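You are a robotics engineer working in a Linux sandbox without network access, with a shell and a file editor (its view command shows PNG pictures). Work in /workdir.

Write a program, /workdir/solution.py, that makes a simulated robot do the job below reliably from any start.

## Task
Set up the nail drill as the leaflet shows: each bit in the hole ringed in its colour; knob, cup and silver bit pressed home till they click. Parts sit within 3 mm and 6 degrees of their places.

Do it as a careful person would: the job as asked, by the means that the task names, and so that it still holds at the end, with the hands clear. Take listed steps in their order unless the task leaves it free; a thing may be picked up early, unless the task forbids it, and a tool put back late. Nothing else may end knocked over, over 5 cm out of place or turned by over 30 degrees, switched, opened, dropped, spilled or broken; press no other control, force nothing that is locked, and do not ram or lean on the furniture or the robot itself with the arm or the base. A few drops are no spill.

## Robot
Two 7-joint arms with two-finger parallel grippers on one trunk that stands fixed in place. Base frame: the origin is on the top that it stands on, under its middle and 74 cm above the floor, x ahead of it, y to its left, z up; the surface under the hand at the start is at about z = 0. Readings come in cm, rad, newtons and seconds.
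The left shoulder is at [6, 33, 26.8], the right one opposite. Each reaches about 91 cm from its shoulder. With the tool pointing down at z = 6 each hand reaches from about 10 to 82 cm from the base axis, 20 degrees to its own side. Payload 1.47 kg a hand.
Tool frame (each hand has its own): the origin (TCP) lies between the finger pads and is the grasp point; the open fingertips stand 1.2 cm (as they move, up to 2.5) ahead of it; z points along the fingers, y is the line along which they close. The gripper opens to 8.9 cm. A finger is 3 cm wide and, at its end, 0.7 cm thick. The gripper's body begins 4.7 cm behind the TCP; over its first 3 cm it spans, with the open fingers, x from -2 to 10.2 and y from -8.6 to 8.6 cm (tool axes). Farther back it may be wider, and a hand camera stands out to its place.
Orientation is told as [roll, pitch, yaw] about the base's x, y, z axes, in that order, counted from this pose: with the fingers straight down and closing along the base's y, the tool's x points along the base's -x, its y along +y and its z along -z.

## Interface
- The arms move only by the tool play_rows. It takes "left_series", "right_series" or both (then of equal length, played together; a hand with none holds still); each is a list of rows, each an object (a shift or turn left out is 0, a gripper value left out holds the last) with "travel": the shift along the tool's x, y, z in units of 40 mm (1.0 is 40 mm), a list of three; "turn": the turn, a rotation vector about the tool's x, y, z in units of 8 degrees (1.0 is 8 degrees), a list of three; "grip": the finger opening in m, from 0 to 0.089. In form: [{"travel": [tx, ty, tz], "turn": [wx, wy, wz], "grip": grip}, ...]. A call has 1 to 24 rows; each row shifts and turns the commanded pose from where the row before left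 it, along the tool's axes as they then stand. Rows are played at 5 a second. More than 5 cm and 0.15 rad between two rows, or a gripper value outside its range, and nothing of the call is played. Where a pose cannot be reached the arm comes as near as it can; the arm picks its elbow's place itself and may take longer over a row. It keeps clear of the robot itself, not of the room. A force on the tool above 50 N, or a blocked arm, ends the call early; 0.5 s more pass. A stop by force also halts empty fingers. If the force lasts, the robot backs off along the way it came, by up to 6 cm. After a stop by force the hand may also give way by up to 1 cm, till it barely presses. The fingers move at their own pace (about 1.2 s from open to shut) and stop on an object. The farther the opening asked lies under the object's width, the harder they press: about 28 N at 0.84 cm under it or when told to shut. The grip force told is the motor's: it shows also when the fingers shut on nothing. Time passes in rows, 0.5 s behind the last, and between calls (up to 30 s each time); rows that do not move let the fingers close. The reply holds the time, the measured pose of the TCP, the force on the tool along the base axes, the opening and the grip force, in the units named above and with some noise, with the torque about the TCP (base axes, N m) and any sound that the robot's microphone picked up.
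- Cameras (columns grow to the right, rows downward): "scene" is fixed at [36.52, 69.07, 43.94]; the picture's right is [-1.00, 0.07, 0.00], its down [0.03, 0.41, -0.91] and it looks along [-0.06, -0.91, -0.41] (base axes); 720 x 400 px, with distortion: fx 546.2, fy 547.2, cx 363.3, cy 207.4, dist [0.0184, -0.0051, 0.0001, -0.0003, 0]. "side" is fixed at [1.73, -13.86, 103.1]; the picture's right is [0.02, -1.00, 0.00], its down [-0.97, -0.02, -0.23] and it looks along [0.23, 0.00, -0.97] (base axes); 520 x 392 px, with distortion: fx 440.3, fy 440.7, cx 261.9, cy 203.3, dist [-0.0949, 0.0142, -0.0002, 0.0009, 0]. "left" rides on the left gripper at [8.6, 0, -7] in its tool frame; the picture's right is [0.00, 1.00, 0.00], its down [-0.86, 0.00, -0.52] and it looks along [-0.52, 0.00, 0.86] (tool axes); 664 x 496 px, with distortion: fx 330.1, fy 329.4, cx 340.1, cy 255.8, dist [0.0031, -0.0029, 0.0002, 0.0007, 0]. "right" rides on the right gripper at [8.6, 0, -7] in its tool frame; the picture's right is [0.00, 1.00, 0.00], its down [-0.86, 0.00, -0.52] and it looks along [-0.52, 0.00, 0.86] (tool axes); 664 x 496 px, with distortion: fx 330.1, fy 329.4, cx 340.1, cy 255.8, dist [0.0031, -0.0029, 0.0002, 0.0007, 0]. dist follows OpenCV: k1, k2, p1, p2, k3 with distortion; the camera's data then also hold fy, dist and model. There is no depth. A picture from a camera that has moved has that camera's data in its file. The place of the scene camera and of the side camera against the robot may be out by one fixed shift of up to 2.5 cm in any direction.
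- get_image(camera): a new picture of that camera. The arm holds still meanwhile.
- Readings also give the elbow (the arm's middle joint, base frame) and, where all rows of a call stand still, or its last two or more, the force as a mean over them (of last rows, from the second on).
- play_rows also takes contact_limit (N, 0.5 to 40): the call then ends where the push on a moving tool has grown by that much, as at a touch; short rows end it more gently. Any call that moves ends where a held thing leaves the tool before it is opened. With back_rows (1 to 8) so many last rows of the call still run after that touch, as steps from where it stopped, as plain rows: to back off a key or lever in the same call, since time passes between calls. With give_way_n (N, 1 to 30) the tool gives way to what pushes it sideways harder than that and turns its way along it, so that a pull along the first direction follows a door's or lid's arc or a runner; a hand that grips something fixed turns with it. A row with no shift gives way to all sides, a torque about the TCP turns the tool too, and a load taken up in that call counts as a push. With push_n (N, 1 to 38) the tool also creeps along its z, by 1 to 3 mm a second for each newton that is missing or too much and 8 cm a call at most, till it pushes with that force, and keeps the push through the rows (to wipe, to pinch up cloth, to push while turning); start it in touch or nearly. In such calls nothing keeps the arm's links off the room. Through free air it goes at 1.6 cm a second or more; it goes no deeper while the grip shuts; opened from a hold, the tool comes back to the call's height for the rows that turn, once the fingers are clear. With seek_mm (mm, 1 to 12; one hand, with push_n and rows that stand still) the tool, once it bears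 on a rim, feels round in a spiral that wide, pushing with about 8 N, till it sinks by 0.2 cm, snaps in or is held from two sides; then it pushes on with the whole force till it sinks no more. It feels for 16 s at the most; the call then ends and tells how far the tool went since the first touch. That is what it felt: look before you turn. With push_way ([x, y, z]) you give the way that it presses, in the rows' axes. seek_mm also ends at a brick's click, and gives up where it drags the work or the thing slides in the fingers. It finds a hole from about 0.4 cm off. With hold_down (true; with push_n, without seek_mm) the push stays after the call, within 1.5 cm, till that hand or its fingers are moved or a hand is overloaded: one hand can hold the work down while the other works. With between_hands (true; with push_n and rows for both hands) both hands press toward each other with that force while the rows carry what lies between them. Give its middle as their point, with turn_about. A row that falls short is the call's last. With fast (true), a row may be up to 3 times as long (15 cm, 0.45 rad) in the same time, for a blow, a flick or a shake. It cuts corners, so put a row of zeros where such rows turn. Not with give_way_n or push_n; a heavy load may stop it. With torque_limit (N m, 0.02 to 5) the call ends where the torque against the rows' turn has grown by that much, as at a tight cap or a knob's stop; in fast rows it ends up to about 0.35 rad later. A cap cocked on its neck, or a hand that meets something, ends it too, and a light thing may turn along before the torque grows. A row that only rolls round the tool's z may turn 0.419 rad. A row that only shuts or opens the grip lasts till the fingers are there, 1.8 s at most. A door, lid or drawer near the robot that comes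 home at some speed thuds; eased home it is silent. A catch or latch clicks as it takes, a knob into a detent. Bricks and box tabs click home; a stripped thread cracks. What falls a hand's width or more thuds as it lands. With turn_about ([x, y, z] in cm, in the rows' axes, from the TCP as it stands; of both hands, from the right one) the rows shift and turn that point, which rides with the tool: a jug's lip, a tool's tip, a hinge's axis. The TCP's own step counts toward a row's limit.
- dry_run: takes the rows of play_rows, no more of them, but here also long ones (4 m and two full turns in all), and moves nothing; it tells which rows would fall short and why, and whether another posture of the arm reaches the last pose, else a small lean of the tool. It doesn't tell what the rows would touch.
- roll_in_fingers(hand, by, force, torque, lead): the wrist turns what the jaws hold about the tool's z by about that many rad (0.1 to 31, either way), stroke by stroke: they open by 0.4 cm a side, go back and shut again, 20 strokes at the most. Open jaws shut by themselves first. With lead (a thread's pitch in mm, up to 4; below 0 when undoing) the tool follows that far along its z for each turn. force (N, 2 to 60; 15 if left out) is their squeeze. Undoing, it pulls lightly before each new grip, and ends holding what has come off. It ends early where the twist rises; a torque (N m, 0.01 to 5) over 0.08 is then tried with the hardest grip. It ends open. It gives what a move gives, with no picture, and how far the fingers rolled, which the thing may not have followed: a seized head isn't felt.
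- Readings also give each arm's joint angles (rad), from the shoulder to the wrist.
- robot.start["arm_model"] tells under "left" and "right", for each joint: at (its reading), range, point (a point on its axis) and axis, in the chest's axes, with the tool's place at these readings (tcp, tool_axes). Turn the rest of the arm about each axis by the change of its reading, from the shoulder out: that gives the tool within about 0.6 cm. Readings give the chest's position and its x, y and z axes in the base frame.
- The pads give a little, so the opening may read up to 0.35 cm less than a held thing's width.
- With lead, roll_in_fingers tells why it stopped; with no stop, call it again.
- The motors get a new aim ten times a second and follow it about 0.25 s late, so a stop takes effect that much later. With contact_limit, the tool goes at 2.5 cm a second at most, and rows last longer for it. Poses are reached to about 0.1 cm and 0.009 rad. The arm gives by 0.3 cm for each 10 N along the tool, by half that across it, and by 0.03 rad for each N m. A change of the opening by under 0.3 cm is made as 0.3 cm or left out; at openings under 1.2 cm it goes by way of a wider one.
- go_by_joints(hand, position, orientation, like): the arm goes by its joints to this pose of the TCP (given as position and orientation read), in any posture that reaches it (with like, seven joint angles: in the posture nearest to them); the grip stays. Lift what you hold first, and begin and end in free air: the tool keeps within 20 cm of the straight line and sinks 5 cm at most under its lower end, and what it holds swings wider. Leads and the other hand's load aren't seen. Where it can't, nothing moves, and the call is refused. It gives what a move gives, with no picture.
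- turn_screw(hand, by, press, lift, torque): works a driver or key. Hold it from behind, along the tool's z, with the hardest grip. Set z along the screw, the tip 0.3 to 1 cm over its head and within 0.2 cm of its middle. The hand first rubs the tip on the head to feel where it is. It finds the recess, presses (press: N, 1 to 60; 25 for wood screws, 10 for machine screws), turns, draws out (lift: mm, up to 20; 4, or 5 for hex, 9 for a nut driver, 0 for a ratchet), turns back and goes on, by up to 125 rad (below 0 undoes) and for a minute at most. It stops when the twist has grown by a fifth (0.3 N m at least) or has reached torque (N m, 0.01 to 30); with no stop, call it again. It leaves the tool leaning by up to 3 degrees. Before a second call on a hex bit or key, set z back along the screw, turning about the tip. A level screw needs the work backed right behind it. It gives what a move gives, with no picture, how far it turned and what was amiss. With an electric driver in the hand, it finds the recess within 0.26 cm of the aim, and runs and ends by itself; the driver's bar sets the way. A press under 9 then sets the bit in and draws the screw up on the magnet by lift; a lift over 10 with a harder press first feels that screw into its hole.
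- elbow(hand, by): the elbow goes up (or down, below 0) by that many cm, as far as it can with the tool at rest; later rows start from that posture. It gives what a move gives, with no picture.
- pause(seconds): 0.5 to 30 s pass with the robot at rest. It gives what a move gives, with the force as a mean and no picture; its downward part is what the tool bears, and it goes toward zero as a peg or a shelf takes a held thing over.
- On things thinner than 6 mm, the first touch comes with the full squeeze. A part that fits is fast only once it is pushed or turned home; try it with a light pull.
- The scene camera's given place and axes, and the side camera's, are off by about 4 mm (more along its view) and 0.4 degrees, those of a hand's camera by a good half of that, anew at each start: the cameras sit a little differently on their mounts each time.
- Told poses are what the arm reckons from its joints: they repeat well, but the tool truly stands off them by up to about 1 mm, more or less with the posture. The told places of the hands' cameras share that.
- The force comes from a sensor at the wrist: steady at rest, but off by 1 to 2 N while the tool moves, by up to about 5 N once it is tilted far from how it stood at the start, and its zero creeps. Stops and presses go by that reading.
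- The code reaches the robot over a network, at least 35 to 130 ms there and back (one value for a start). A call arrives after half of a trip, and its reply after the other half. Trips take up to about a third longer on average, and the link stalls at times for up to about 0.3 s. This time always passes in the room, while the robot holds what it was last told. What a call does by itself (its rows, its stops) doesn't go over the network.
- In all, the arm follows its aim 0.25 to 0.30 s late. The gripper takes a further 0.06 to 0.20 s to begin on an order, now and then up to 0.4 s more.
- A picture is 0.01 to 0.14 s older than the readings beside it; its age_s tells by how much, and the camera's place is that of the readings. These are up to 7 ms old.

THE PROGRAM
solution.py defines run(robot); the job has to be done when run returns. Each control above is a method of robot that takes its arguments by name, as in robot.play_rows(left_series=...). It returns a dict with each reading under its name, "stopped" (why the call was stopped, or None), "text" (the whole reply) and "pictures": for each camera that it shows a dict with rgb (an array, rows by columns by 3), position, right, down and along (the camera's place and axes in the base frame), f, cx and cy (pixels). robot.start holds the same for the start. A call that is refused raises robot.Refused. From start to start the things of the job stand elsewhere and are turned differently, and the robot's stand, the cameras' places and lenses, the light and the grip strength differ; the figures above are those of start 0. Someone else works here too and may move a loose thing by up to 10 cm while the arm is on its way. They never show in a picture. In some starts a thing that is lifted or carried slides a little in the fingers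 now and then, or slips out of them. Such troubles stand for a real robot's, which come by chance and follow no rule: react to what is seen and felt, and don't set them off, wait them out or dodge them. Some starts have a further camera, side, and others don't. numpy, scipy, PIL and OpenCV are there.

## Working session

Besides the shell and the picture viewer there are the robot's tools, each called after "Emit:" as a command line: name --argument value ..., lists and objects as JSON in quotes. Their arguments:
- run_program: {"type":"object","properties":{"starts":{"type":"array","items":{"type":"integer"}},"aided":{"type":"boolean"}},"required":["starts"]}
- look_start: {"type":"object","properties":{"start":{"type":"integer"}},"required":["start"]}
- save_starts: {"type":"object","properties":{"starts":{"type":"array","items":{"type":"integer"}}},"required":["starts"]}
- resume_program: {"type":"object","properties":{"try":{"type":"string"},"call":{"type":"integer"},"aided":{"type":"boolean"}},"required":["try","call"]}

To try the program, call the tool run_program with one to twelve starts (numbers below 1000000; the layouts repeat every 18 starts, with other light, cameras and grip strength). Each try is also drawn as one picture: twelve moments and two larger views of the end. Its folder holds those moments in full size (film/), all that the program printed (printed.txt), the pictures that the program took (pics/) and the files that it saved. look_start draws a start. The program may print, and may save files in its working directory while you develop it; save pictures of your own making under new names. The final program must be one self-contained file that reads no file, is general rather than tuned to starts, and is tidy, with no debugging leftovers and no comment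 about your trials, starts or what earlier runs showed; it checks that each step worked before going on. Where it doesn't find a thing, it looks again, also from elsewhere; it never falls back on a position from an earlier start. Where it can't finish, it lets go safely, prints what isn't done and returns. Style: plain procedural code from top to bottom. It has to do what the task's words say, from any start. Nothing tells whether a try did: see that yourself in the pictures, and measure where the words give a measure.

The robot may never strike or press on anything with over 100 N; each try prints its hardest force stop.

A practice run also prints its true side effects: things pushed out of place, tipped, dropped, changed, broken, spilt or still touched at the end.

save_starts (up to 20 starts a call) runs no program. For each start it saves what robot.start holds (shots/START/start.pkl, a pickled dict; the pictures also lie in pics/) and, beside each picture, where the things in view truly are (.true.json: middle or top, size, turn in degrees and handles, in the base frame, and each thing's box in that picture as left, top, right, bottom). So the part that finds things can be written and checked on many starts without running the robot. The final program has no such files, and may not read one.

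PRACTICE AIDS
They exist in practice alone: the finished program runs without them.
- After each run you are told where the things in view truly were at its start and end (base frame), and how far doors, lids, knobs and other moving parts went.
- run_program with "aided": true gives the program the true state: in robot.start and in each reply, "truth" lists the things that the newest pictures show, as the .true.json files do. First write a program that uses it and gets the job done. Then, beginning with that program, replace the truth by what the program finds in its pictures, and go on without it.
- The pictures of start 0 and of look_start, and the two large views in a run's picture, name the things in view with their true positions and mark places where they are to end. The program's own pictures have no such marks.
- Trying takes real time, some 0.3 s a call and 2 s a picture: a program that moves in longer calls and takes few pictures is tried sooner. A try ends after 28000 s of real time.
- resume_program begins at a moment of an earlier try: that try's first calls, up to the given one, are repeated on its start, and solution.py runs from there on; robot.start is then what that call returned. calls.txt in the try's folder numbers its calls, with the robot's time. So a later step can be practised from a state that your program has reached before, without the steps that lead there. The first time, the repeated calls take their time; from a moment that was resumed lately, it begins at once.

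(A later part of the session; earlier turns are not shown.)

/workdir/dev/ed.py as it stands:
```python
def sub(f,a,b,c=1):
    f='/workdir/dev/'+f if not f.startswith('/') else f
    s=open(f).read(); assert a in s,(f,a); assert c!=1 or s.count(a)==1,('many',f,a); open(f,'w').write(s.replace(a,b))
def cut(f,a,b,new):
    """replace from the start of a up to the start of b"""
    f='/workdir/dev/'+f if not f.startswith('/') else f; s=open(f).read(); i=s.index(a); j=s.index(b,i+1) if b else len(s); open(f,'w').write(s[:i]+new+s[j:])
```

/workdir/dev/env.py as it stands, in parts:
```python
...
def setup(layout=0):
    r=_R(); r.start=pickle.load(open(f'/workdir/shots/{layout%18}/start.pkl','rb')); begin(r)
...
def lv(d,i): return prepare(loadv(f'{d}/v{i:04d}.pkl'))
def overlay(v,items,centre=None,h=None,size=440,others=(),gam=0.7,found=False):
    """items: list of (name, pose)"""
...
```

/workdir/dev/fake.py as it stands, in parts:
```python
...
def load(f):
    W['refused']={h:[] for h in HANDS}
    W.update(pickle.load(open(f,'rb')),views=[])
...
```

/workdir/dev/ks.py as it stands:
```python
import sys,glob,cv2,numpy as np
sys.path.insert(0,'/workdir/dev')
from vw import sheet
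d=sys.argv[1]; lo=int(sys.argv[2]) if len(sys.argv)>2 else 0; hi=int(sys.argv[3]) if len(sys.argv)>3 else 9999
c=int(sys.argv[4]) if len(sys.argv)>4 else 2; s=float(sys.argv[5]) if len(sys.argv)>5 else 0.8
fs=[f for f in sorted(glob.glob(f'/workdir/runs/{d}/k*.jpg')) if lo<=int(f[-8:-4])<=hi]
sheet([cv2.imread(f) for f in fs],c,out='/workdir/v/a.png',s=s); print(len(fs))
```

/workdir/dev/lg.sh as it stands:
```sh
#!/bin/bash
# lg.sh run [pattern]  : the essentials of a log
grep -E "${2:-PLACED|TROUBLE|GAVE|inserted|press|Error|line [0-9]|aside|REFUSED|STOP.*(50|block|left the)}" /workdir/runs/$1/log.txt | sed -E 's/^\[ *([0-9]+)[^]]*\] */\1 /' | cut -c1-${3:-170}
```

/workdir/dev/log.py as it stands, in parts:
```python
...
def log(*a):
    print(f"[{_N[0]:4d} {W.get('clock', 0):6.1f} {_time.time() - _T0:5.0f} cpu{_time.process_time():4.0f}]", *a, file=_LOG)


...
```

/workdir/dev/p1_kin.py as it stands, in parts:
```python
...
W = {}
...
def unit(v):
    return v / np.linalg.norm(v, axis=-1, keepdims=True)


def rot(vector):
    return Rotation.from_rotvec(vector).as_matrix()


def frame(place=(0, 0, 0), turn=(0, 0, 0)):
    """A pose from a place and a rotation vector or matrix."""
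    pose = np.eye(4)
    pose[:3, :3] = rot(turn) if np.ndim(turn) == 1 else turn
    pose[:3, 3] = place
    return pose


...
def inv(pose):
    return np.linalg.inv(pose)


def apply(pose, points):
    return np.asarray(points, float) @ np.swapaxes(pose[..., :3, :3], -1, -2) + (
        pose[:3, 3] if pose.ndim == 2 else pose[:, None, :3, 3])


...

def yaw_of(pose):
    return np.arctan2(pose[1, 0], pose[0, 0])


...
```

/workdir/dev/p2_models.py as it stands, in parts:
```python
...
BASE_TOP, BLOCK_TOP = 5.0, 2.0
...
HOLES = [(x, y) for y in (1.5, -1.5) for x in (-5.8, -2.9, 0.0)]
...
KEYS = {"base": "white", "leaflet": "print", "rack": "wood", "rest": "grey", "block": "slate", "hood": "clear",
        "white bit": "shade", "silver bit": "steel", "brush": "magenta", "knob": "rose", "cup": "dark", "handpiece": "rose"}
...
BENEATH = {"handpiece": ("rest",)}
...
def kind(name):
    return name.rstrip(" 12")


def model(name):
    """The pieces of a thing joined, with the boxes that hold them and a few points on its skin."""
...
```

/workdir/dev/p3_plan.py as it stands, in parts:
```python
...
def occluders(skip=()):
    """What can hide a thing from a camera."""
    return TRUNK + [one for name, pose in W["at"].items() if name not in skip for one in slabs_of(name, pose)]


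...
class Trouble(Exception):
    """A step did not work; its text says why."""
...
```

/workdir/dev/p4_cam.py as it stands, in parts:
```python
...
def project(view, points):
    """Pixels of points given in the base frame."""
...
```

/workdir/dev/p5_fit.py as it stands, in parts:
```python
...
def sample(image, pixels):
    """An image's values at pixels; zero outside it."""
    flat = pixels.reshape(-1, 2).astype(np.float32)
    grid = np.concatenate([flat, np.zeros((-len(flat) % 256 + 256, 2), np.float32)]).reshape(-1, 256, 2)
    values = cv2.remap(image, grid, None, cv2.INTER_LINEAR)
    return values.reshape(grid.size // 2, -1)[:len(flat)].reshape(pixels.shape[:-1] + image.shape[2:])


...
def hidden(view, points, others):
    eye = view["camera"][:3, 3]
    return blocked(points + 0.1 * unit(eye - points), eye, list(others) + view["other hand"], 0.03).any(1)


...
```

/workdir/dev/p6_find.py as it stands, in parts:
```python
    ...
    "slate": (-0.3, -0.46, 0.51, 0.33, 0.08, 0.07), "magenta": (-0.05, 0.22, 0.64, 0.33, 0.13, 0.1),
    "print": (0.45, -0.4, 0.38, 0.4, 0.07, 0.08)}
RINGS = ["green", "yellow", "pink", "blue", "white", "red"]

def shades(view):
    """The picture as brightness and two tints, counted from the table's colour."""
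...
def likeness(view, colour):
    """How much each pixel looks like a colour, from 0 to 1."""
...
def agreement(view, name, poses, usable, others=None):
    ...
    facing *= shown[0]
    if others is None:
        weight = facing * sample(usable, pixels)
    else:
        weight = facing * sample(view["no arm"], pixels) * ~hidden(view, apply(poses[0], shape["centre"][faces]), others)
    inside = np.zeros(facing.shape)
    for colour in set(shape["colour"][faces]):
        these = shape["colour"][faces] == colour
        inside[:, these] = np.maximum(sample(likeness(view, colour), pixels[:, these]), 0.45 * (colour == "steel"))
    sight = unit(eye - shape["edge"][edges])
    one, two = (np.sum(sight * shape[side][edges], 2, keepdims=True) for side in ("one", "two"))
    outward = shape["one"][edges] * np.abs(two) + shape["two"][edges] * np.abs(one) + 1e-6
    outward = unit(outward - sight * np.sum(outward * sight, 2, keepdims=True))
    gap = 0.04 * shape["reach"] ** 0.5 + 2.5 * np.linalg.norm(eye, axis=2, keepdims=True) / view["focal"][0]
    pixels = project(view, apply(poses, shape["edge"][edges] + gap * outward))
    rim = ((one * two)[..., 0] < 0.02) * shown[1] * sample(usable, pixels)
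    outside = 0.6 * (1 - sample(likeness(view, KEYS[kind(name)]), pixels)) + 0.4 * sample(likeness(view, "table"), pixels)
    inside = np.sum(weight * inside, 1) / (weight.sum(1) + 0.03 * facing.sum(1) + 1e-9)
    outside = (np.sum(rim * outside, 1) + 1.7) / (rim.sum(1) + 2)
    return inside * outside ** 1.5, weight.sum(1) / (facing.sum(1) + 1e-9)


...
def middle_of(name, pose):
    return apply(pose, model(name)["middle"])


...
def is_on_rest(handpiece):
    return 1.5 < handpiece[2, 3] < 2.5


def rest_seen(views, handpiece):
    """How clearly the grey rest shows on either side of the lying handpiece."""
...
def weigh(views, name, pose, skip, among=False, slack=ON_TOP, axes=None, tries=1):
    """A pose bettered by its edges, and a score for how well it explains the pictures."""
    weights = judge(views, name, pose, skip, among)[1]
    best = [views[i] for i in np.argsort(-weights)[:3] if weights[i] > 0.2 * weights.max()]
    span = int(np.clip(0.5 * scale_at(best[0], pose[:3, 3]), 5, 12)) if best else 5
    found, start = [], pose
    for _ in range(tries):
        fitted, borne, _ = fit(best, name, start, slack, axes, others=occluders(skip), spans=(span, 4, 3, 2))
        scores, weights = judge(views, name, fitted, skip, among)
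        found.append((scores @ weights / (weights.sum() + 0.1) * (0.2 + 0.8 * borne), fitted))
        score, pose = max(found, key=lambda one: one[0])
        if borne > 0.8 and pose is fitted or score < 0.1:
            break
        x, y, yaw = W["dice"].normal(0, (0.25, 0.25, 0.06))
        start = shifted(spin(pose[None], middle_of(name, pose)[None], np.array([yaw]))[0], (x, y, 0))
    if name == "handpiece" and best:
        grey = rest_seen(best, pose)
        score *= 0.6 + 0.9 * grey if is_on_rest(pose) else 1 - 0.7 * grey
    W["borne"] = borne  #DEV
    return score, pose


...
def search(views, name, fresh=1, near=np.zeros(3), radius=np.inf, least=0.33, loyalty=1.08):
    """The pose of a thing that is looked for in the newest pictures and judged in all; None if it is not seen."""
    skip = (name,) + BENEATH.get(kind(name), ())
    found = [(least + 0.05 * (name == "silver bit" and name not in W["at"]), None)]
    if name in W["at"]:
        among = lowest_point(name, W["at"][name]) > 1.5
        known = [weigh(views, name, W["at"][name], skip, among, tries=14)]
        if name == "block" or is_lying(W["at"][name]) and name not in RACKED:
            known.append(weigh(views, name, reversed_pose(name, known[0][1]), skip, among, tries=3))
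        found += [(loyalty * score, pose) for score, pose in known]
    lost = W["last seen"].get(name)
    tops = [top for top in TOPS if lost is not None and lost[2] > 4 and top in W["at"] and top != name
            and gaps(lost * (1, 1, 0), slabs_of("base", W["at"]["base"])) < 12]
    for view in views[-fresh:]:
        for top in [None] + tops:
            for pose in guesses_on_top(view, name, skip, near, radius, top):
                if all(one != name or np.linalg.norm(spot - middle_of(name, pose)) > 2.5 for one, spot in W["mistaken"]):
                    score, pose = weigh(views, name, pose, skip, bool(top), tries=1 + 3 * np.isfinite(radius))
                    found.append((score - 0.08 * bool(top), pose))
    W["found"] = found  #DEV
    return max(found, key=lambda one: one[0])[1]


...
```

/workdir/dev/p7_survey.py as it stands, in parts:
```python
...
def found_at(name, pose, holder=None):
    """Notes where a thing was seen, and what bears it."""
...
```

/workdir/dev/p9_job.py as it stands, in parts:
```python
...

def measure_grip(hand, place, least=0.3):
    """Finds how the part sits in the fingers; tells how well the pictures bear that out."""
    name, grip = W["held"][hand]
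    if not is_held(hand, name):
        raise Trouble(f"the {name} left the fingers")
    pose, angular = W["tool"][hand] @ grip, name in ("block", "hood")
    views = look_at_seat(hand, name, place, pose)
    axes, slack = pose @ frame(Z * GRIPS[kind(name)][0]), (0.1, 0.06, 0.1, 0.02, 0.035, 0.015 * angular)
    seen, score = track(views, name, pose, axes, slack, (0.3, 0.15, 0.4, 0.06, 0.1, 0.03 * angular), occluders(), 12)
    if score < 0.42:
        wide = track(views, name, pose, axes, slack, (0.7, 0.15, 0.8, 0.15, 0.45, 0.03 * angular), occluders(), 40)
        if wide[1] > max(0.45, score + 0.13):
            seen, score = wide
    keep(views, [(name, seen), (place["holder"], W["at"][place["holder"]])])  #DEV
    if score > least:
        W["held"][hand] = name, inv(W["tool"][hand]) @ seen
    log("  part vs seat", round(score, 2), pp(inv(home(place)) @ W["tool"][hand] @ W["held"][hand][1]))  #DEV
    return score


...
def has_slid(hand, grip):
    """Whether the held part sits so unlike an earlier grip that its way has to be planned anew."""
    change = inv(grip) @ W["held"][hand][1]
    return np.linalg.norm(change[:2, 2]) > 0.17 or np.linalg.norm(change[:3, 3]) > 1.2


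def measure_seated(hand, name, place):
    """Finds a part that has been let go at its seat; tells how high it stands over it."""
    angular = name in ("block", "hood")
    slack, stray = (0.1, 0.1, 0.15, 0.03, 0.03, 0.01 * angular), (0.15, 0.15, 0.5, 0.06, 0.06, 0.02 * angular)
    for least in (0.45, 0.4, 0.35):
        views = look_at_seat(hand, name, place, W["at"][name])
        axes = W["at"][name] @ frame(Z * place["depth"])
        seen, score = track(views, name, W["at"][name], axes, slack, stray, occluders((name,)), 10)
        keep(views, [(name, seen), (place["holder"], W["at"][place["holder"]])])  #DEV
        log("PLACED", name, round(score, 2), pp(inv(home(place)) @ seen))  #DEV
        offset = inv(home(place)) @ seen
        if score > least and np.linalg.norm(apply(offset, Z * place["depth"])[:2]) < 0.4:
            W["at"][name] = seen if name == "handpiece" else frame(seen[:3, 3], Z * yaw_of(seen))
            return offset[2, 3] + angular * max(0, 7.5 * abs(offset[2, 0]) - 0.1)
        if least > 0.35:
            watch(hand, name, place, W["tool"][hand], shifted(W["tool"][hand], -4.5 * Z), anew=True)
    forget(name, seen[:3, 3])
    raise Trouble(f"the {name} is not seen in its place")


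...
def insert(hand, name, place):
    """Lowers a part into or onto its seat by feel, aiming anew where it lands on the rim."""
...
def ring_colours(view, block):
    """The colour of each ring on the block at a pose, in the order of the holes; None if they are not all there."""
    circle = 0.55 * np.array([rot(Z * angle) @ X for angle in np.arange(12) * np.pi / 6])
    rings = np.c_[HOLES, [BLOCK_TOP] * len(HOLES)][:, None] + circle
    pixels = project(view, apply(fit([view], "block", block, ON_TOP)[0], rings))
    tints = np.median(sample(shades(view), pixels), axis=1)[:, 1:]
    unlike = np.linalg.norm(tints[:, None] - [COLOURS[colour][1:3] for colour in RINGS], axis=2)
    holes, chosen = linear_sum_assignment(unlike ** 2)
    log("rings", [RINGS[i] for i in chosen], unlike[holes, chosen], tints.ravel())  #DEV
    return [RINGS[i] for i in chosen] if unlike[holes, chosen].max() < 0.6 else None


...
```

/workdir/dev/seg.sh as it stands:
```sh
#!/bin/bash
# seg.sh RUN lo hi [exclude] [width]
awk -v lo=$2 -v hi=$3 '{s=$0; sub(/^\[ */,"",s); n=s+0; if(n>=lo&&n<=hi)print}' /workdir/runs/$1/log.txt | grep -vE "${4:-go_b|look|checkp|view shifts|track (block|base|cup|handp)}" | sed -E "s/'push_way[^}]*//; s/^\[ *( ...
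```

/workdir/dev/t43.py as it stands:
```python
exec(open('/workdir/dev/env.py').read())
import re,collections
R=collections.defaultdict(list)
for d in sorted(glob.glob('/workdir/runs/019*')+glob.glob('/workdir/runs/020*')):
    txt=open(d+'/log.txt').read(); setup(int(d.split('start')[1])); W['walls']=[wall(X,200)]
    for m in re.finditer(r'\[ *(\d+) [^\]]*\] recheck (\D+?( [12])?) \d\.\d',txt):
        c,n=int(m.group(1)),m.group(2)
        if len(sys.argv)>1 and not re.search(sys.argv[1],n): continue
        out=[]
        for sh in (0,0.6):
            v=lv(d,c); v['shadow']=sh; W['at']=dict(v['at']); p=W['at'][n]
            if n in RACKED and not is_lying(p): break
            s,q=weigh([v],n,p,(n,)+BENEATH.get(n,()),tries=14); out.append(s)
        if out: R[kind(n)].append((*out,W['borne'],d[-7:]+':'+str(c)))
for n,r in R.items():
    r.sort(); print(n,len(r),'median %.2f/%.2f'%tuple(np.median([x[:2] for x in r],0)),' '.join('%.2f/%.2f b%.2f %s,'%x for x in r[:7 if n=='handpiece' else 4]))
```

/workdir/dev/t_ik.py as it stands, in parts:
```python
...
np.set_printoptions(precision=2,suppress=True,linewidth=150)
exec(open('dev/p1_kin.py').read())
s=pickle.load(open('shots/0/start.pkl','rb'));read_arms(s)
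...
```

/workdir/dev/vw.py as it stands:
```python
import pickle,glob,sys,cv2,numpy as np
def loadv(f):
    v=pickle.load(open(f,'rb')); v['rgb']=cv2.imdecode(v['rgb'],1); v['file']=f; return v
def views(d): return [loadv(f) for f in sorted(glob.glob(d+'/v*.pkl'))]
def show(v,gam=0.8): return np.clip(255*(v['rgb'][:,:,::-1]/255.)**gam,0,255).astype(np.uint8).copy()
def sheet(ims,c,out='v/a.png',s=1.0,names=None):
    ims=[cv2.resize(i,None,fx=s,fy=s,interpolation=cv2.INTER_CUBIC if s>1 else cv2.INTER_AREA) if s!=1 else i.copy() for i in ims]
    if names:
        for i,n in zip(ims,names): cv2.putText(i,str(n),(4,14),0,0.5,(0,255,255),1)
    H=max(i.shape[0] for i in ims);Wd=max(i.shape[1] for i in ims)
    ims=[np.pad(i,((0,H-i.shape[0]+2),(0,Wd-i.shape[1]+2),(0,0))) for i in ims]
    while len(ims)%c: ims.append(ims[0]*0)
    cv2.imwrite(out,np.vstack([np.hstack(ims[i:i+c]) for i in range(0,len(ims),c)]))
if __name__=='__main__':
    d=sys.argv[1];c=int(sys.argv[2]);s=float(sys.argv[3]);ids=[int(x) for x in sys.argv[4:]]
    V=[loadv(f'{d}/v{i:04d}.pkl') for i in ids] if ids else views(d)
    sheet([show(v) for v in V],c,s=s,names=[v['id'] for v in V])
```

```bash
cd /workdir && cat > /tmp/e.py <<'EOF'
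import sys; sys.path.insert(0,'/workdir/dev')
from ed import *
sub('p6_find.py','''    "print": (0.45, -0.4, 0.38, 0.4, 0.07, 0.08)}
''','''    "print": (0.45, -0.4, 0.38, 0.4, 0.07, 0.08), "rust": (-0.65, 0.28, -0.35, 0.3, 0.06, 0.1)}
IN_SHADE = {"orange": "rust"}
''')
sub('p6_find.py','''        inside[:, these] = np.maximum(sample(likeness(view, colour), pixels[:, these]), 0.45 * (colour == "steel"))
''','''        looks = [sample(likeness(view, one), pixels[:, these]) for one in {colour, IN_SHADE.get(colour, colour)}]
        inside[:, these] = np.max(looks, 0, initial=0.45 * (colour == "steel"))
''')
EOF
python /tmp/e.py; cat > dev/t45.py <<'EOF'
exec(open('/workdir/dev/env.py').read())
# true and false scores of a thing in survey views
import re
name=sys.argv[1]; TP=[];FP=[]
if len(sys.argv)>2: exec(sys.argv[2])
for d in sorted(glob.glob('/workdir/runs/019*')+glob.glob('/workdir/runs/020*')):
    cs=sorted(glob.glob(d+'/c0*.pkl'))
    if not cs: continue
    setup(int(d.split('start')[1])); w=pickle.load(open(cs[0],'rb')); W['walls']=w['walls']; last=int(cs[0][-8:-4])
    true=[middle_of(n,p) for n,p in w['at'].items() if kind(n)==name]; n=name+' 1'*('sleeve' in name)
    for f in sorted(glob.glob(d+'/v0*.pkl'))[6:]:
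        if int(f[-8:-4])>last: break
        v=lv(d,int(f[-8:-4])); W['at']={k:p for k,p in w['at'].items() if k in('base','leaflet')}
        search([v],n,least=0)
        t=[];fp=[]
        for s,p in W['found'][1:]:
            ok=min(np.linalg.norm(middle_of(n,p)-x) for x in true)<1.5
            (t if ok else fp).append((s,p))
        if t: TP.append(max(s for s,p in t))
        if fp: s,p=max(fp,key=lambda x:x[0]); FP.append((round(s,2),d[-7:]+':'+f[-8:-4],middle_of(n,p).round(0).tolist()))
print('TP',len(TP),np.percentile(TP,(5,25,50,75)).round(2),'over .33:',np.sum(np.array(TP)>0.33)); print('FP',len(FP),sorted(FP)[::-1][:5])
EOF
(OMP_NUM_THREADS=1 python dev/t43.py orange; OMP_NUM_THREADS=1 python dev/t45.py "orange sleeve") > /tmp/o1 2>&1 & (OMP_NUM_THREADS=1 python dev/t45.py "orange sleeve" "IN_SHADE.clear()"; OMP_NUM_THREADS=1 python dev/t45.py handpiece) > /tmp/o2 2>&1; wait; cat /tmp/o1 /tmp/o2
```

```text
orange sleeve 32 median 0.68/0.67 0.27/0.26 b0.95 _start5:360, 0.29/0.25 b0.62 _start8:260, 0.44/0.42 b0.85 _start4:328, 0.45/0.48 b0.43 start17:238,
TP 58 [0.45 0.57 0.65 0.69] over .33: 57
FP 104 [(np.float64(0.38), '_start7:0033', [45.0, -7.0, 1.0]), (np.float64(0.33), '_start9:0025', [45.0, -1.0, 1.0]), (np.float64(0.32), '_start8:0029', [43.0, 1.0, 1.0]), (np.float64(0.3), 'start10:0035', [6.0, -2.0, 1.0]), (np.float64(0.28), '_start4:0018', [36.0, -34.0, 1.0])]
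TP 58 [0.42 0.5  0.56 0.63] over .33: 57
FP 104 [(np.float64(0.4), '_start7:0033', [45.0, -7.0, 1.0]), (np.float64(0.33), '_start9:0025', [45.0, -1.0, 1.0]), (np.float64(0.29), 'start11:0044', [75.0, -33.0, 1.0]), (np.float64(0.29), 'start10:0035', [6.0, -2.0, 1.0]), (np.float64(0.28), '_start4:0018', [36.0, -34.0, 1.0])]
TP 37 [0.28 0.36 0.59 0.65] over .33: 32
FP 103 [(np.float64(0.45), 'start17:0026', [41.0, -30.0, 2.0]), (np.float64(0.36), 'start10:0030', [42.0, 16.0, 2.0]), (np.float64(0.33), '_start6:0029', [44.0, 0.0, 2.0]), (np.float64(0.3), '_start5:0031', [58.0, 23.0, 2.0]), (np.float64(0.27), 'start16:0027', [31.0, 54.0, 2.0])]
```

```bash
cd /workdir && cat > dev/t46.py <<'EOF'
exec(open('/workdir/dev/env.py').read())
ims=[]
name=sys.argv[1]
for d in sorted(glob.glob('/workdir/runs/019*')+glob.glob('/workdir/runs/020*')):
    cs=sorted(glob.glob(d+'/c0*.pkl'))
    if not cs: continue
    setup(int(d.split('start')[1])); w=pickle.load(open(cs[0],'rb')); W['walls']=w['walls']; last=int(cs[0][-8:-4])
    true=[p for n,p in w['at'].items() if kind(n)==name]; n=name+' 1'*('sleeve' in name)
    for f in sorted(glob.glob(d+'/v0*.pkl'))[6:]:
        if int(f[-8:-4])>last: break
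        v=lv(d,int(f[-8:-4])); W['at']={k:p for k,p in w['at'].items() if k in('base','leaflet')}
        search([v],n,least=0)
        if len(W['found'])<2: continue
        s,p=max(W['found'][1:],key=lambda x:x[0])
        ok=min(np.linalg.norm(middle_of(n,p)-middle_of(n,x))+(1-p[:3,2]@x[:3,2]) for x in true)<1.5
        if (ok and s<0.4) or (not ok and s>0.28):
            im=overlay(v,[(n,p)],size=300); cv2.putText(im,f"{d[-7:]}:{f[-8:-4]} {s:.2f} {'ok' if ok else 'BAD'} g{rest_seen([v],p):.2f}",(3,14),0,0.5,(0,0,255),1); ims.append(im)
sheet(ims,5)
EOF
OMP_NUM_THREADS=1 python dev/t46.py handpiece
```

```text
(no output)
```

View /workdir/v/a.png

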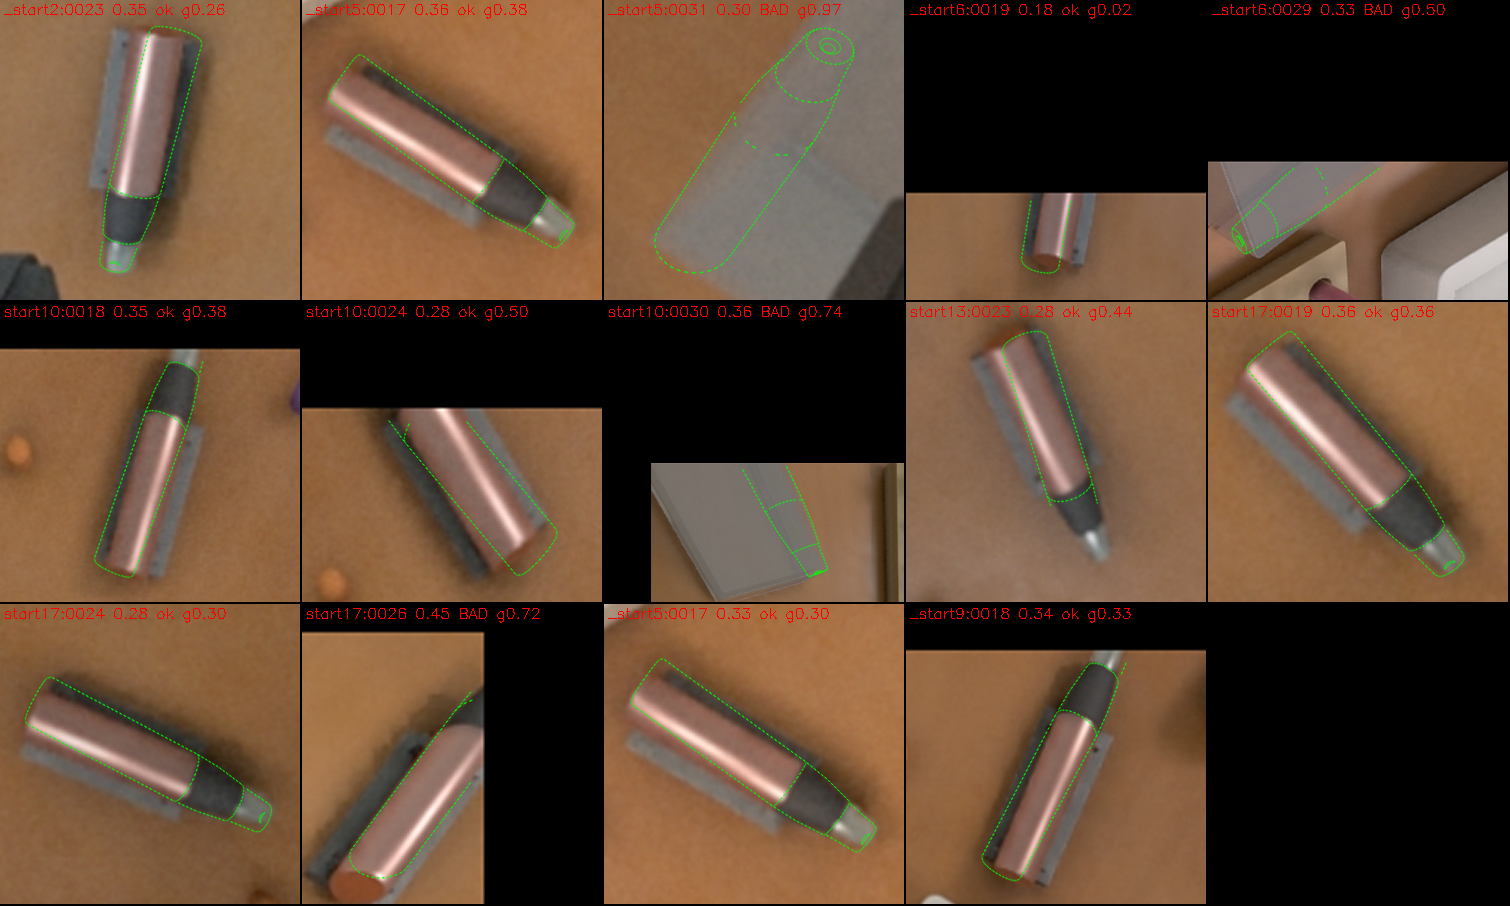

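```bash
cd /workdir && cat > /tmp/e.py <<'EOF'
import sys; sys.path.insert(0,'/workdir/dev')
from ed import *
sub('p6_find.py','''    outside = 0.6 * (1 - sample(likeness(view, KEYS[kind(name)]), pixels)) + 0.4 * sample(likeness(view, "table"), pixels)
''','''    ground = [sample(likeness(view, one), pixels) for one in ["table"] + [KEYS[one] for one in BENEATH.get(name, ())]]
    outside = 0.6 * (1 - sample(likeness(view, KEYS[kind(name)]), pixels)) + 0.4 * np.max(ground, 0)
''')
sub('p6_find.py','''        score *= 0.6 + 0.9 * grey if is_on_rest(pose) else 1 - 0.7 * grey
''','''        score *= 0.4 + min(grey, 0.5) if is_on_rest(pose) else 0.9 - 0.7 * grey
''')
sub('p6_find.py','tries=1 + 3 * np.isfinite(radius))','tries=4 if np.isfinite(radius) or name in BENEATH else 1)')
EOF
python /tmp/e.py; (OMP_NUM_THREADS=1 python dev/t43.py handp; OMP_NUM_THREADS=1 python dev/t46.py handpiece) > /tmp/o1 2>&1 & (OMP_NUM_THREADS=1 python dev/t45.py handpiece) > /tmp/o2 2>&1; wait; cat /tmp/o1 /tmp/o2
```

```text
handpiece 19 median 0.49/0.49 0.05/0.05 b0.15 _start4:650, 0.15/0.13 b0.83 _start9:548, 0.15/0.08 b0.31 start10:668, 0.16/0.27 b0.41 _start4:652, 0.21/0.23 b0.42 _start9:543, 0.37/0.37 b0.55 _start4:647, 0.38/0.48 b0.40 start10:671,
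TP 40 [0.29 0.44 0.49 0.54] over .33: 37
FP 103 [(np.float64(0.38), 'start17:0026', [41.0, -30.0, 2.0]), (np.float64(0.3), '_start6:0029', [44.0, 0.0, 2.0]), (np.float64(0.28), 'start13:0029', [45.0, 31.0, 2.0]), (np.float64(0.26), 'start10:0030', [42.0, 16.0, 2.0]), (np.float64(0.26), '_start9:0025', [23.0, 19.0, 2.0])]
```

View /workdir/v/a.png

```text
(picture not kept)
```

```bash
cd /workdir && cat > /tmp/e.py <<'EOF'
import sys; sys.path.insert(0,'/workdir/dev')
from ed import *
sub('p6_find.py','0.4 + min(grey, 0.5) if','0.3 + min(grey, 0.75) if')
sub('p9_job.py','''def measure_grip(hand, place, least=0.3):''','''def shows_closed_end(views, cup):
    """Whether the pictures show the cup's upper end, and no dark mouth in it."""
    centre, rim = (apply(cup, circle(radius) + 4.4 * Z) for radius in (0.6, 1.47))
    darker = []
    for view in views:
        covered = hidden(view, centre, occluders(("cup",))) | (sample(view["free"], project(view, centre)) < 0.5)
        if not covered.any() and unit(view["camera"][:3, 3] - centre[0]) @ cup[:3, 2] > 0.2:
            inner, outer = (np.median(sample(shades(view), project(view, ring))[:, 0]) for ring in (centre, rim))
            darker.append(outer - inner)
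    log("  mouth", np.round(darker, 2))  #DEV
    return max(darker, default=1) < 0.4


def upended(name, pose):
    return pose @ frame(2 * model(name)["middle"], np.pi * X)


def measure_grip(hand, place, least=0.3):''')
sub('p9_job.py','''    if score > least:
        W["held"][hand] = name, inv(W["tool"][hand]) @ seen
''','''    if score > least:
        seen = upended(name, seen) if name == "cup" and shows_closed_end(views, seen) else seen
        W["held"][hand] = name, inv(W["tool"][hand]) @ seen
''')
sub('p9_job.py','''        if score > least and np.linalg.norm(apply(offset''','''        if name == "cup" and score > 0.3 and shows_closed_end(views, seen):
            found_at(name, upended(name, seen))
            raise Trouble("the cup stands upside down")
        if score > least and np.linalg.norm(apply(offset''')
sub('p9_job.py','''    circle = 0.55 * np.array([rot(Z * angle) @ X for angle in np.arange(12) * np.pi / 6])
    rings = np.c_[HOLES, [BLOCK_TOP] * len(HOLES)][:, None] + circle
''','''    rings = np.c_[HOLES, [BLOCK_TOP] * len(HOLES)][:, None] + circle(0.55)
''')
sub('p1_kin.py','''def yaw_of(pose):''','''def circle(radius, count=12):
    return radius * rot(np.outer(np.arange(count) * 2 * np.pi / count, Z)) @ X


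def yaw_of(pose):''')
sub('p9_job.py','''    return np.linalg.norm(change[:2, 2]) > 0.17 or np.linalg.norm(change[:3, 3]) > 1.2''','''    return change[2, 2] < 0.985 or np.linalg.norm(change[:3, 3]) > 1.2''')
EOF
python /tmp/e.py; dev/lg.sh 020_start10 'plan|TROUBLE|aside|PLACED|REFUSED|inserted|stand_at' 150 | head -90
```

```text
14 stand_at the right arm has no free way
18 stand_at the left arm has no free way
18 stand_at the left arm has no free way
37 plan block left 4.0 6.6 [1.22 0.   2.92] z[-0.71  0.   -0.71] yaw180.0
48 aside block 1.1 [58.79 48.    3.03] z[ 0.71  0.   -0.71] yaw-0.1
54 TROUBLE the block has to be taken anew
54 plan block left 0.6 6.6 [-0.    0.    3.43] z[ 0.  0. -1.] yaw180.0
72 inserted to 0.68 short 0.0 of 0.6 [ 0.   -0.03  0.68] z[0.   0.01 1.  ] yaw0.0
80 PLACED block 0.79 [0.03 0.06 0.08] z[ 0. -0.  1.] yaw-0.1
85 plan red bit right 5.9 2.8 [-2.28  0.    3.62] z[ 0.85  0.   -0.53] yaw180.0
105 inserted to 0.66 short 0.68 of 1.5 [ 0.04 -0.01  0.66] z[-0. -0.  1.] yaw-90.2
112 PLACED red bit 0.78 [-0.02  0.04 -0.01] z[-0.    0.02  1.  ] yaw-90.2
112 plan blue bit left 6.0 2.7 [-2.1   0.    3.76] z[ 0.96  0.   -0.27] yaw0.0
117 plan blue bit left 6.5 1.9 [-2.1   0.    3.76] z[ 0.96  0.   -0.27] yaw0.0
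140 inserted to 1.46 short 0.16 of 1.5 [-0.04 -0.03  1.46] z[-0.  0.  1.] yaw-22.2
146 inserted to 1.47 short 0.19 of 1.5 [0.08 0.02 1.47] z[-0.01 -0.    1.  ] yaw-22.3
152 inserted to 1.46 short 0.2 of 1.5 [ 0.13 -0.01  1.46] z[0. 0. 1.] yaw-22.3
158 inserted to 1.49 short 0.22 of 1.5 [-0.11  0.12  1.49] z[0. 0. 1.] yaw-22.3
164 inserted to 1.47 short 0.22 of 1.5 [0.05 0.19 1.47] z[ 0. -0.  1.] yaw-22.2
170 inserted to 1.46 short 0.2 of 1.5 [ 0.02 -0.15  1.46] z[-0.01  0.    1.  ] yaw-22.3
176 inserted to 1.47 short 0.21 of 1.5 [0.05 0.01 1.47] z[-0.01 -0.    1.  ] yaw-22.5
178 TROUBLE the blue bit does not go in
198 inserted to 1.38 short 0.16 of 1.5 [-0.02  0.02  1.38] z[-0.01 -0.01  1.  ] yaw67.7
204 inserted to 1.36 short 0.12 of 1.5 [-0.    0.03  1.36] z[-0.01 -0.    1.  ] yaw67.7
210 inserted to 1.41 short 0.17 of 1.5 [0.08 0.14 1.41] z[-0.01 -0.01  1.  ] yaw67.7
216 inserted to 1.44 short 0.17 of 1.5 [-0.04 -0.04  1.44] z[-0.01 -0.01  1.  ] yaw67.5
222 inserted to 1.47 short 0.19 of 1.5 [-0.1  -0.03  1.47] z[-0. -0.  1.] yaw67.6
228 inserted to 1.45 short 0.19 of 1.5 [ 0.06 -0.07  1.45] z[ 0.   -0.01  1.  ] yaw67.6
234 inserted to 1.45 short 0.18 of 1.5 [-0.02 -0.08  1.45] z[-0.  0.  1.] yaw67.6
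236 TROUBLE the blue bit does not go in
241 REFUSED go_by_joints it found no way there; nothing moved [ 0.37 -0.57 -0.11  2.49  0.6   0.41 -1.66]
249 aside blue bit 3.8 [58.03 43.53  2.77] z[-0.03 -0.1  -0.99] yaw81.1
256 TROUBLE the blue bit has to be taken anew
258 plan blue bit left 2.7 2.7 [-1.89  0.    4.65] z[ 0.45  0.   -0.9 ] yaw180.0
274 TROUBLE the blue bit has slid in the fingers
287 inserted to 0.06 short 0.0 of 1.5 [0.   0.01 0.06] z[ 0. -0.  1.] yaw112.7
294 PLACED blue bit 0.68 [-0.04 -0.    0.  ] z[-0.01 -0.    1.  ] yaw112.9
294 plan green bit right 0.3 2.6 [-0.    0.    5.21] z[ 0.  0. -1.] yaw180.0
313 inserted to -0.12 short 0.0 of 1.5 [-0.03  0.01 -0.12] z[0.01 0.   1.  ] yaw-68.0
320 PLACED green bit 0.76 [ 0.    0.05 -0.06] z[-0.    0.01  1.  ] yaw-68.2
320 plan yellow bit right 0.9 2.6 [-0.    0.    5.36] z[ 0.  0. -1.] yaw180.0
338 inserted to -0.01 short 0.0 of 1.5 [-0.09  0.   -0.01] z[ 0.   -0.01  1.  ] yaw-22.6
345 PLACED yellow bit 0.73 [0.05 0.06 0.05] z[0.03 0.02 1.  ] yaw-22.6
345 plan pink bit right 1.1 2.5 [-0.    0.    4.95] z[ 0.  0. -1.] yaw180.0
365 inserted to 0.04 short 0.0 of 1.5 [-0.03  0.05  0.04] z[ 0. -0.  1.] yaw-45.1
372 PLACED pink bit 0.78 [-0.03  0.03 -0.03] z[-0.01  0.    1.  ] yaw-45.2
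372 plan white bit right 0.3 2.4 [-0.   0.   5.1] z[ 0.  0. -1.] yaw180.0
394 inserted to -0.12 short 0.0 of 1.5 [-0.02  0.04 -0.12] z[0. 0. 1.] yaw-22.3
401 PLACED white bit 0.8 [ 0.    0.01 -0.02] z[-0.  0.  1.] yaw-22.0
401 plan orange sleeve 1 right 1.0 2.9 [-0.    0.    3.46] z[ 0.  0. -1.] yaw180.0
415 REFUSED go_by_joints it found no way there; nothing moved [ 0.8  -0.13  0.    2.39  0.    0.87 -0.38]
415 REFUSED go_by_joints it found no way there; nothing moved [ 1.06 -0.27 -0.24  2.45  0.61  0.39 -0.3 ]
415 REFUSED go_by_joints it found no way there; nothing moved [ 1.22 -0.36 -0.38  2.48  0.98  0.11 -0.26]
426 inserted to -0.08 short 0.0 of 1.4 [-0.02  0.03 -0.08] z[-0. -0.  1.] yaw-22.4
433 PLACED orange sleeve 1 0.78 [-0.03 -0.   -0.04] z[ 0. -0.  1.] yaw-22.5
433 plan purple sleeve 1 right 1.7 2.9 [-0.    0.    3.46] z[ 0.  0. -1.] yaw180.0
450 inserted to -0.08 short 0.0 of 1.4 [ 0.04 -0.01 -0.08] z[-0. -0.  1.] yaw-45.1
457 PLACED purple sleeve 1 0.79 [-0.03 -0.   -0.05] z[0. 0. 1.] yaw-45.0
457 plan orange sleeve 2 right 0.2 2.9 [-0.    0.    3.46] z[ 0.  0. -1.] yaw180.0
474 inserted to -0.11 short 0.0 of 1.4 [ 0.04 -0.02 -0.11] z[-0.01  0.    1.  ] yaw-22.5
481 PLACED orange sleeve 2 0.76 [-0.03  0.   -0.04] z[ 0. -0.  1.] yaw-22.5
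481 plan purple sleeve 2 right 1.9 2.9 [-0.    0.    3.46] z[ 0.  0. -1.] yaw180.0
498 inserted to 0.0 short 0.0 of 1.4 [ 0.02 -0.07  0.  ] z[-0.01  0.01  1.  ] yaw-90.1
502 TROUBLE the purple sleeve 2 has slid in the fingers
515 inserted to 0.11 short 0.0 of 1.4 [-0.04 -0.02  0.11] z[-0.  0.  1.] yaw-45.0
522 PLACED purple sleeve 2 0.83 [-0.03 -0.01 -0.06] z[0. 0. 1.] yaw-45.1
522 plan hood right 0.5 7.3 [-0.    0.    5.36] z[ 0.  0. -1.] yaw180.0
540 inserted to 1.92 short 0.0 of 1.4 [-0.06  0.05  1.92] z[-0.  0.  1.] yaw0.0
549 PLACED hood 0.61 [-0.08  0.05 -0.  ] z[0. 0. 1.] yaw0.0
549 plan knob right 1.9 4.4 [-0.5   0.    2.93] z[ 0.26  0.   -0.97] yaw180.0
570 inserted to 0.19 short 0.14 of 0.95 [-0.05  0.02  0.19] z[-0.    0.01  1.  ] yaw-90.7
579 PLACED knob 0.79 [-0.06  0.    0.15] z[0. 0. 1.] yaw-90.7
594 PLACED knob 0.8 [-0.05  0.05  0.  ] z[-0. -0.  1.] yaw-90.7
594 plan brush right 0.3 2.8 [-0.    0.    5.81] z[ 0.  0. -1.] yaw180.0
617 inserted to 0.1 short 0.0 of 1.8 [-0.01 -0.04  0.1 ] z[-0.01  0.    1.  ] yaw-44.3
624 PLACED brush 0.66 [ 0.   -0.01  0.04] z[ 0.   -0.01  1.  ] yaw-44.1
624 plan cup right 3.5 5.2 [-1.24  0.    4.12] z[ 0.77  0.   -0.64] yaw180.0
626 TROUBLE the right arm has no free way
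626 plan cup right 3.5 5.2 [-1.24  0.    4.12] z[ 0.77  0.   -0.64] yaw180.0
626 TROUBLE the right arm has no free way
626 plan cup right 3.5 5.2 [-1.24  0.    4.12] z[ 0.77  0.   -0.64] yaw180.0
626 TROUBLE the right arm has no free way
628 plan cup right 3.5 5.2 [-1.24  0.    4.12] z[ 0.77  0.   -0.64] yaw180.0
628 TROUBLE the right arm has no free way
628 plan cup right 3.5 5.2 [-1.24  0.    4.12] z[ 0.77  0.   -0.64] yaw180.0
638 REFUSED go_by_joints it found no way there; nothing moved [ 0.68 -0.19  0.1   2.24  1.17  0.59  0.58]
651 inserted to 0.61 short 0.0 of 0.8 [-0.09  0.2   0.61] z[ 0.   -0.01  1.  ] yaw-112.8
660 PLACED cup 0.61 [-0.11  0.03  0.12] z[-0.02  0.06  1.  ] yaw-108.6
660 plan handpiece right 0.9 4.0 [-1.93  0.    6.85] z[ 0.85  0.   -0.53] yaw0.0
665 plan handpiece right 2.2 4.0 [-1.93  0.    6.85] z[ 0.85  0.   -0.53] yaw180.0
```

```bash
cd /workdir && python dev/ks.py 020_start10 125 215 2 0.9; dev/seg.sh 020_start10 132 152 | cut -c1-190
```

```text
13
133 watch cost 1.8 of 1.4
135 track blue bit [  0.56   0.75 246.81] try 1 first 0.48 moved [-0.04 -0.03  0.08] [-0.12  3.2  -0.  ]
135 part vs seat 0.56 [-0.37  0.21  6.04] z[ 0.05 -0.02  1.  ] yaw-22.2
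136 play l 1  [31.84, 6.52, 14.06] F [1.0, -0.8, -0.2] w 1.12 g 28.1   
137 play l 7 {cl: 6} [31.86, 6.45, 10.82] F [1.1, -0.3, 0.0] w 1.12 g 28.0   
139 track blue bit [  0.56   0.76 202.69] try 0 first 0.56 moved [ 0.   -0.02  0.01] [-0.28  0.51  0.  ]
139 part vs seat 0.56 [ 0.01 -0.    2.26] z[0.01 0.   1.  ] yaw-22.1
140 play l 18 {cl: 7} [31.84, 6.54, 9.99] F [1.4, -0.8, 0.5] w 1.08 g 27.8  STOP row 10
140 inserted to 1.46 short 0.16 of 1.5 [-0.04 -0.03  1.46] z[-0.  0.  1.] yaw-22.2
141 play l 1  [31.83, 6.56, 11.39] F [1.4, -0.5, -0.5] w 1.08 g 27.9   
142 play l 1  [31.85, 6.55, 11.38] F [1.5, -0.7, -0.2] w 1.08 g 28.2   
143 play l 2 {cl: 6} [31.83, 6.51, 10.79] F [1.0, -0.6, -0.1] w 1.08 g 27.9   
145 track blue bit [  0.61   0.82 204.51] try 1 first 0.52 moved [-0.    0.01  0.02] [-2.66  0.83 -0.  ]
145 part vs seat 0.61 [-0.1  -0.15  2.29] z[0.03 0.04 1.  ] yaw-22.1
146 play l 19 {cl: 7} [31.86, 6.45, 9.94] F [1.3, -0.6, 0.7] w 1.08 g 28.0  STOP row 11
146 inserted to 1.47 short 0.19 of 1.5 [0.08 0.02 1.47] z[-0.01 -0.    1.  ] yaw-22.3
147 play l 1  [31.82, 6.48, 11.36] F [1.4, -0.6, -0.1] w 1.08 g 28.2   
148 play l 1  [31.85, 6.47, 11.36] F [1.4, -0.5, -0.1] w 1.08 g 28.0   
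149 play l 2 {cl: 6} [31.83, 6.51, 10.72] F [1.3, -0.6, -0.5] w 1.08 g 27.6   
151 track blue bit [  0.62   0.85 201.64] try 1 first 0.54 moved [-0.01 -0.    0.02] [-2.46  0.32 -0.  ]
151 part vs seat 0.62 [-0.06 -0.11  2.26] z[0.02 0.04 1.  ] yaw-22.3
152 play l 16 {cl: 7} [31.81, 6.37, 9.92] F [1.2, -0.8, 0.9] w 1.08 g 27.6  STOP row 10
152 inserted to 1.46 short 0.2 of 1.5 [ 0.13 -0.01  1.46] z[0. 0. 1.] yaw-22.3
```

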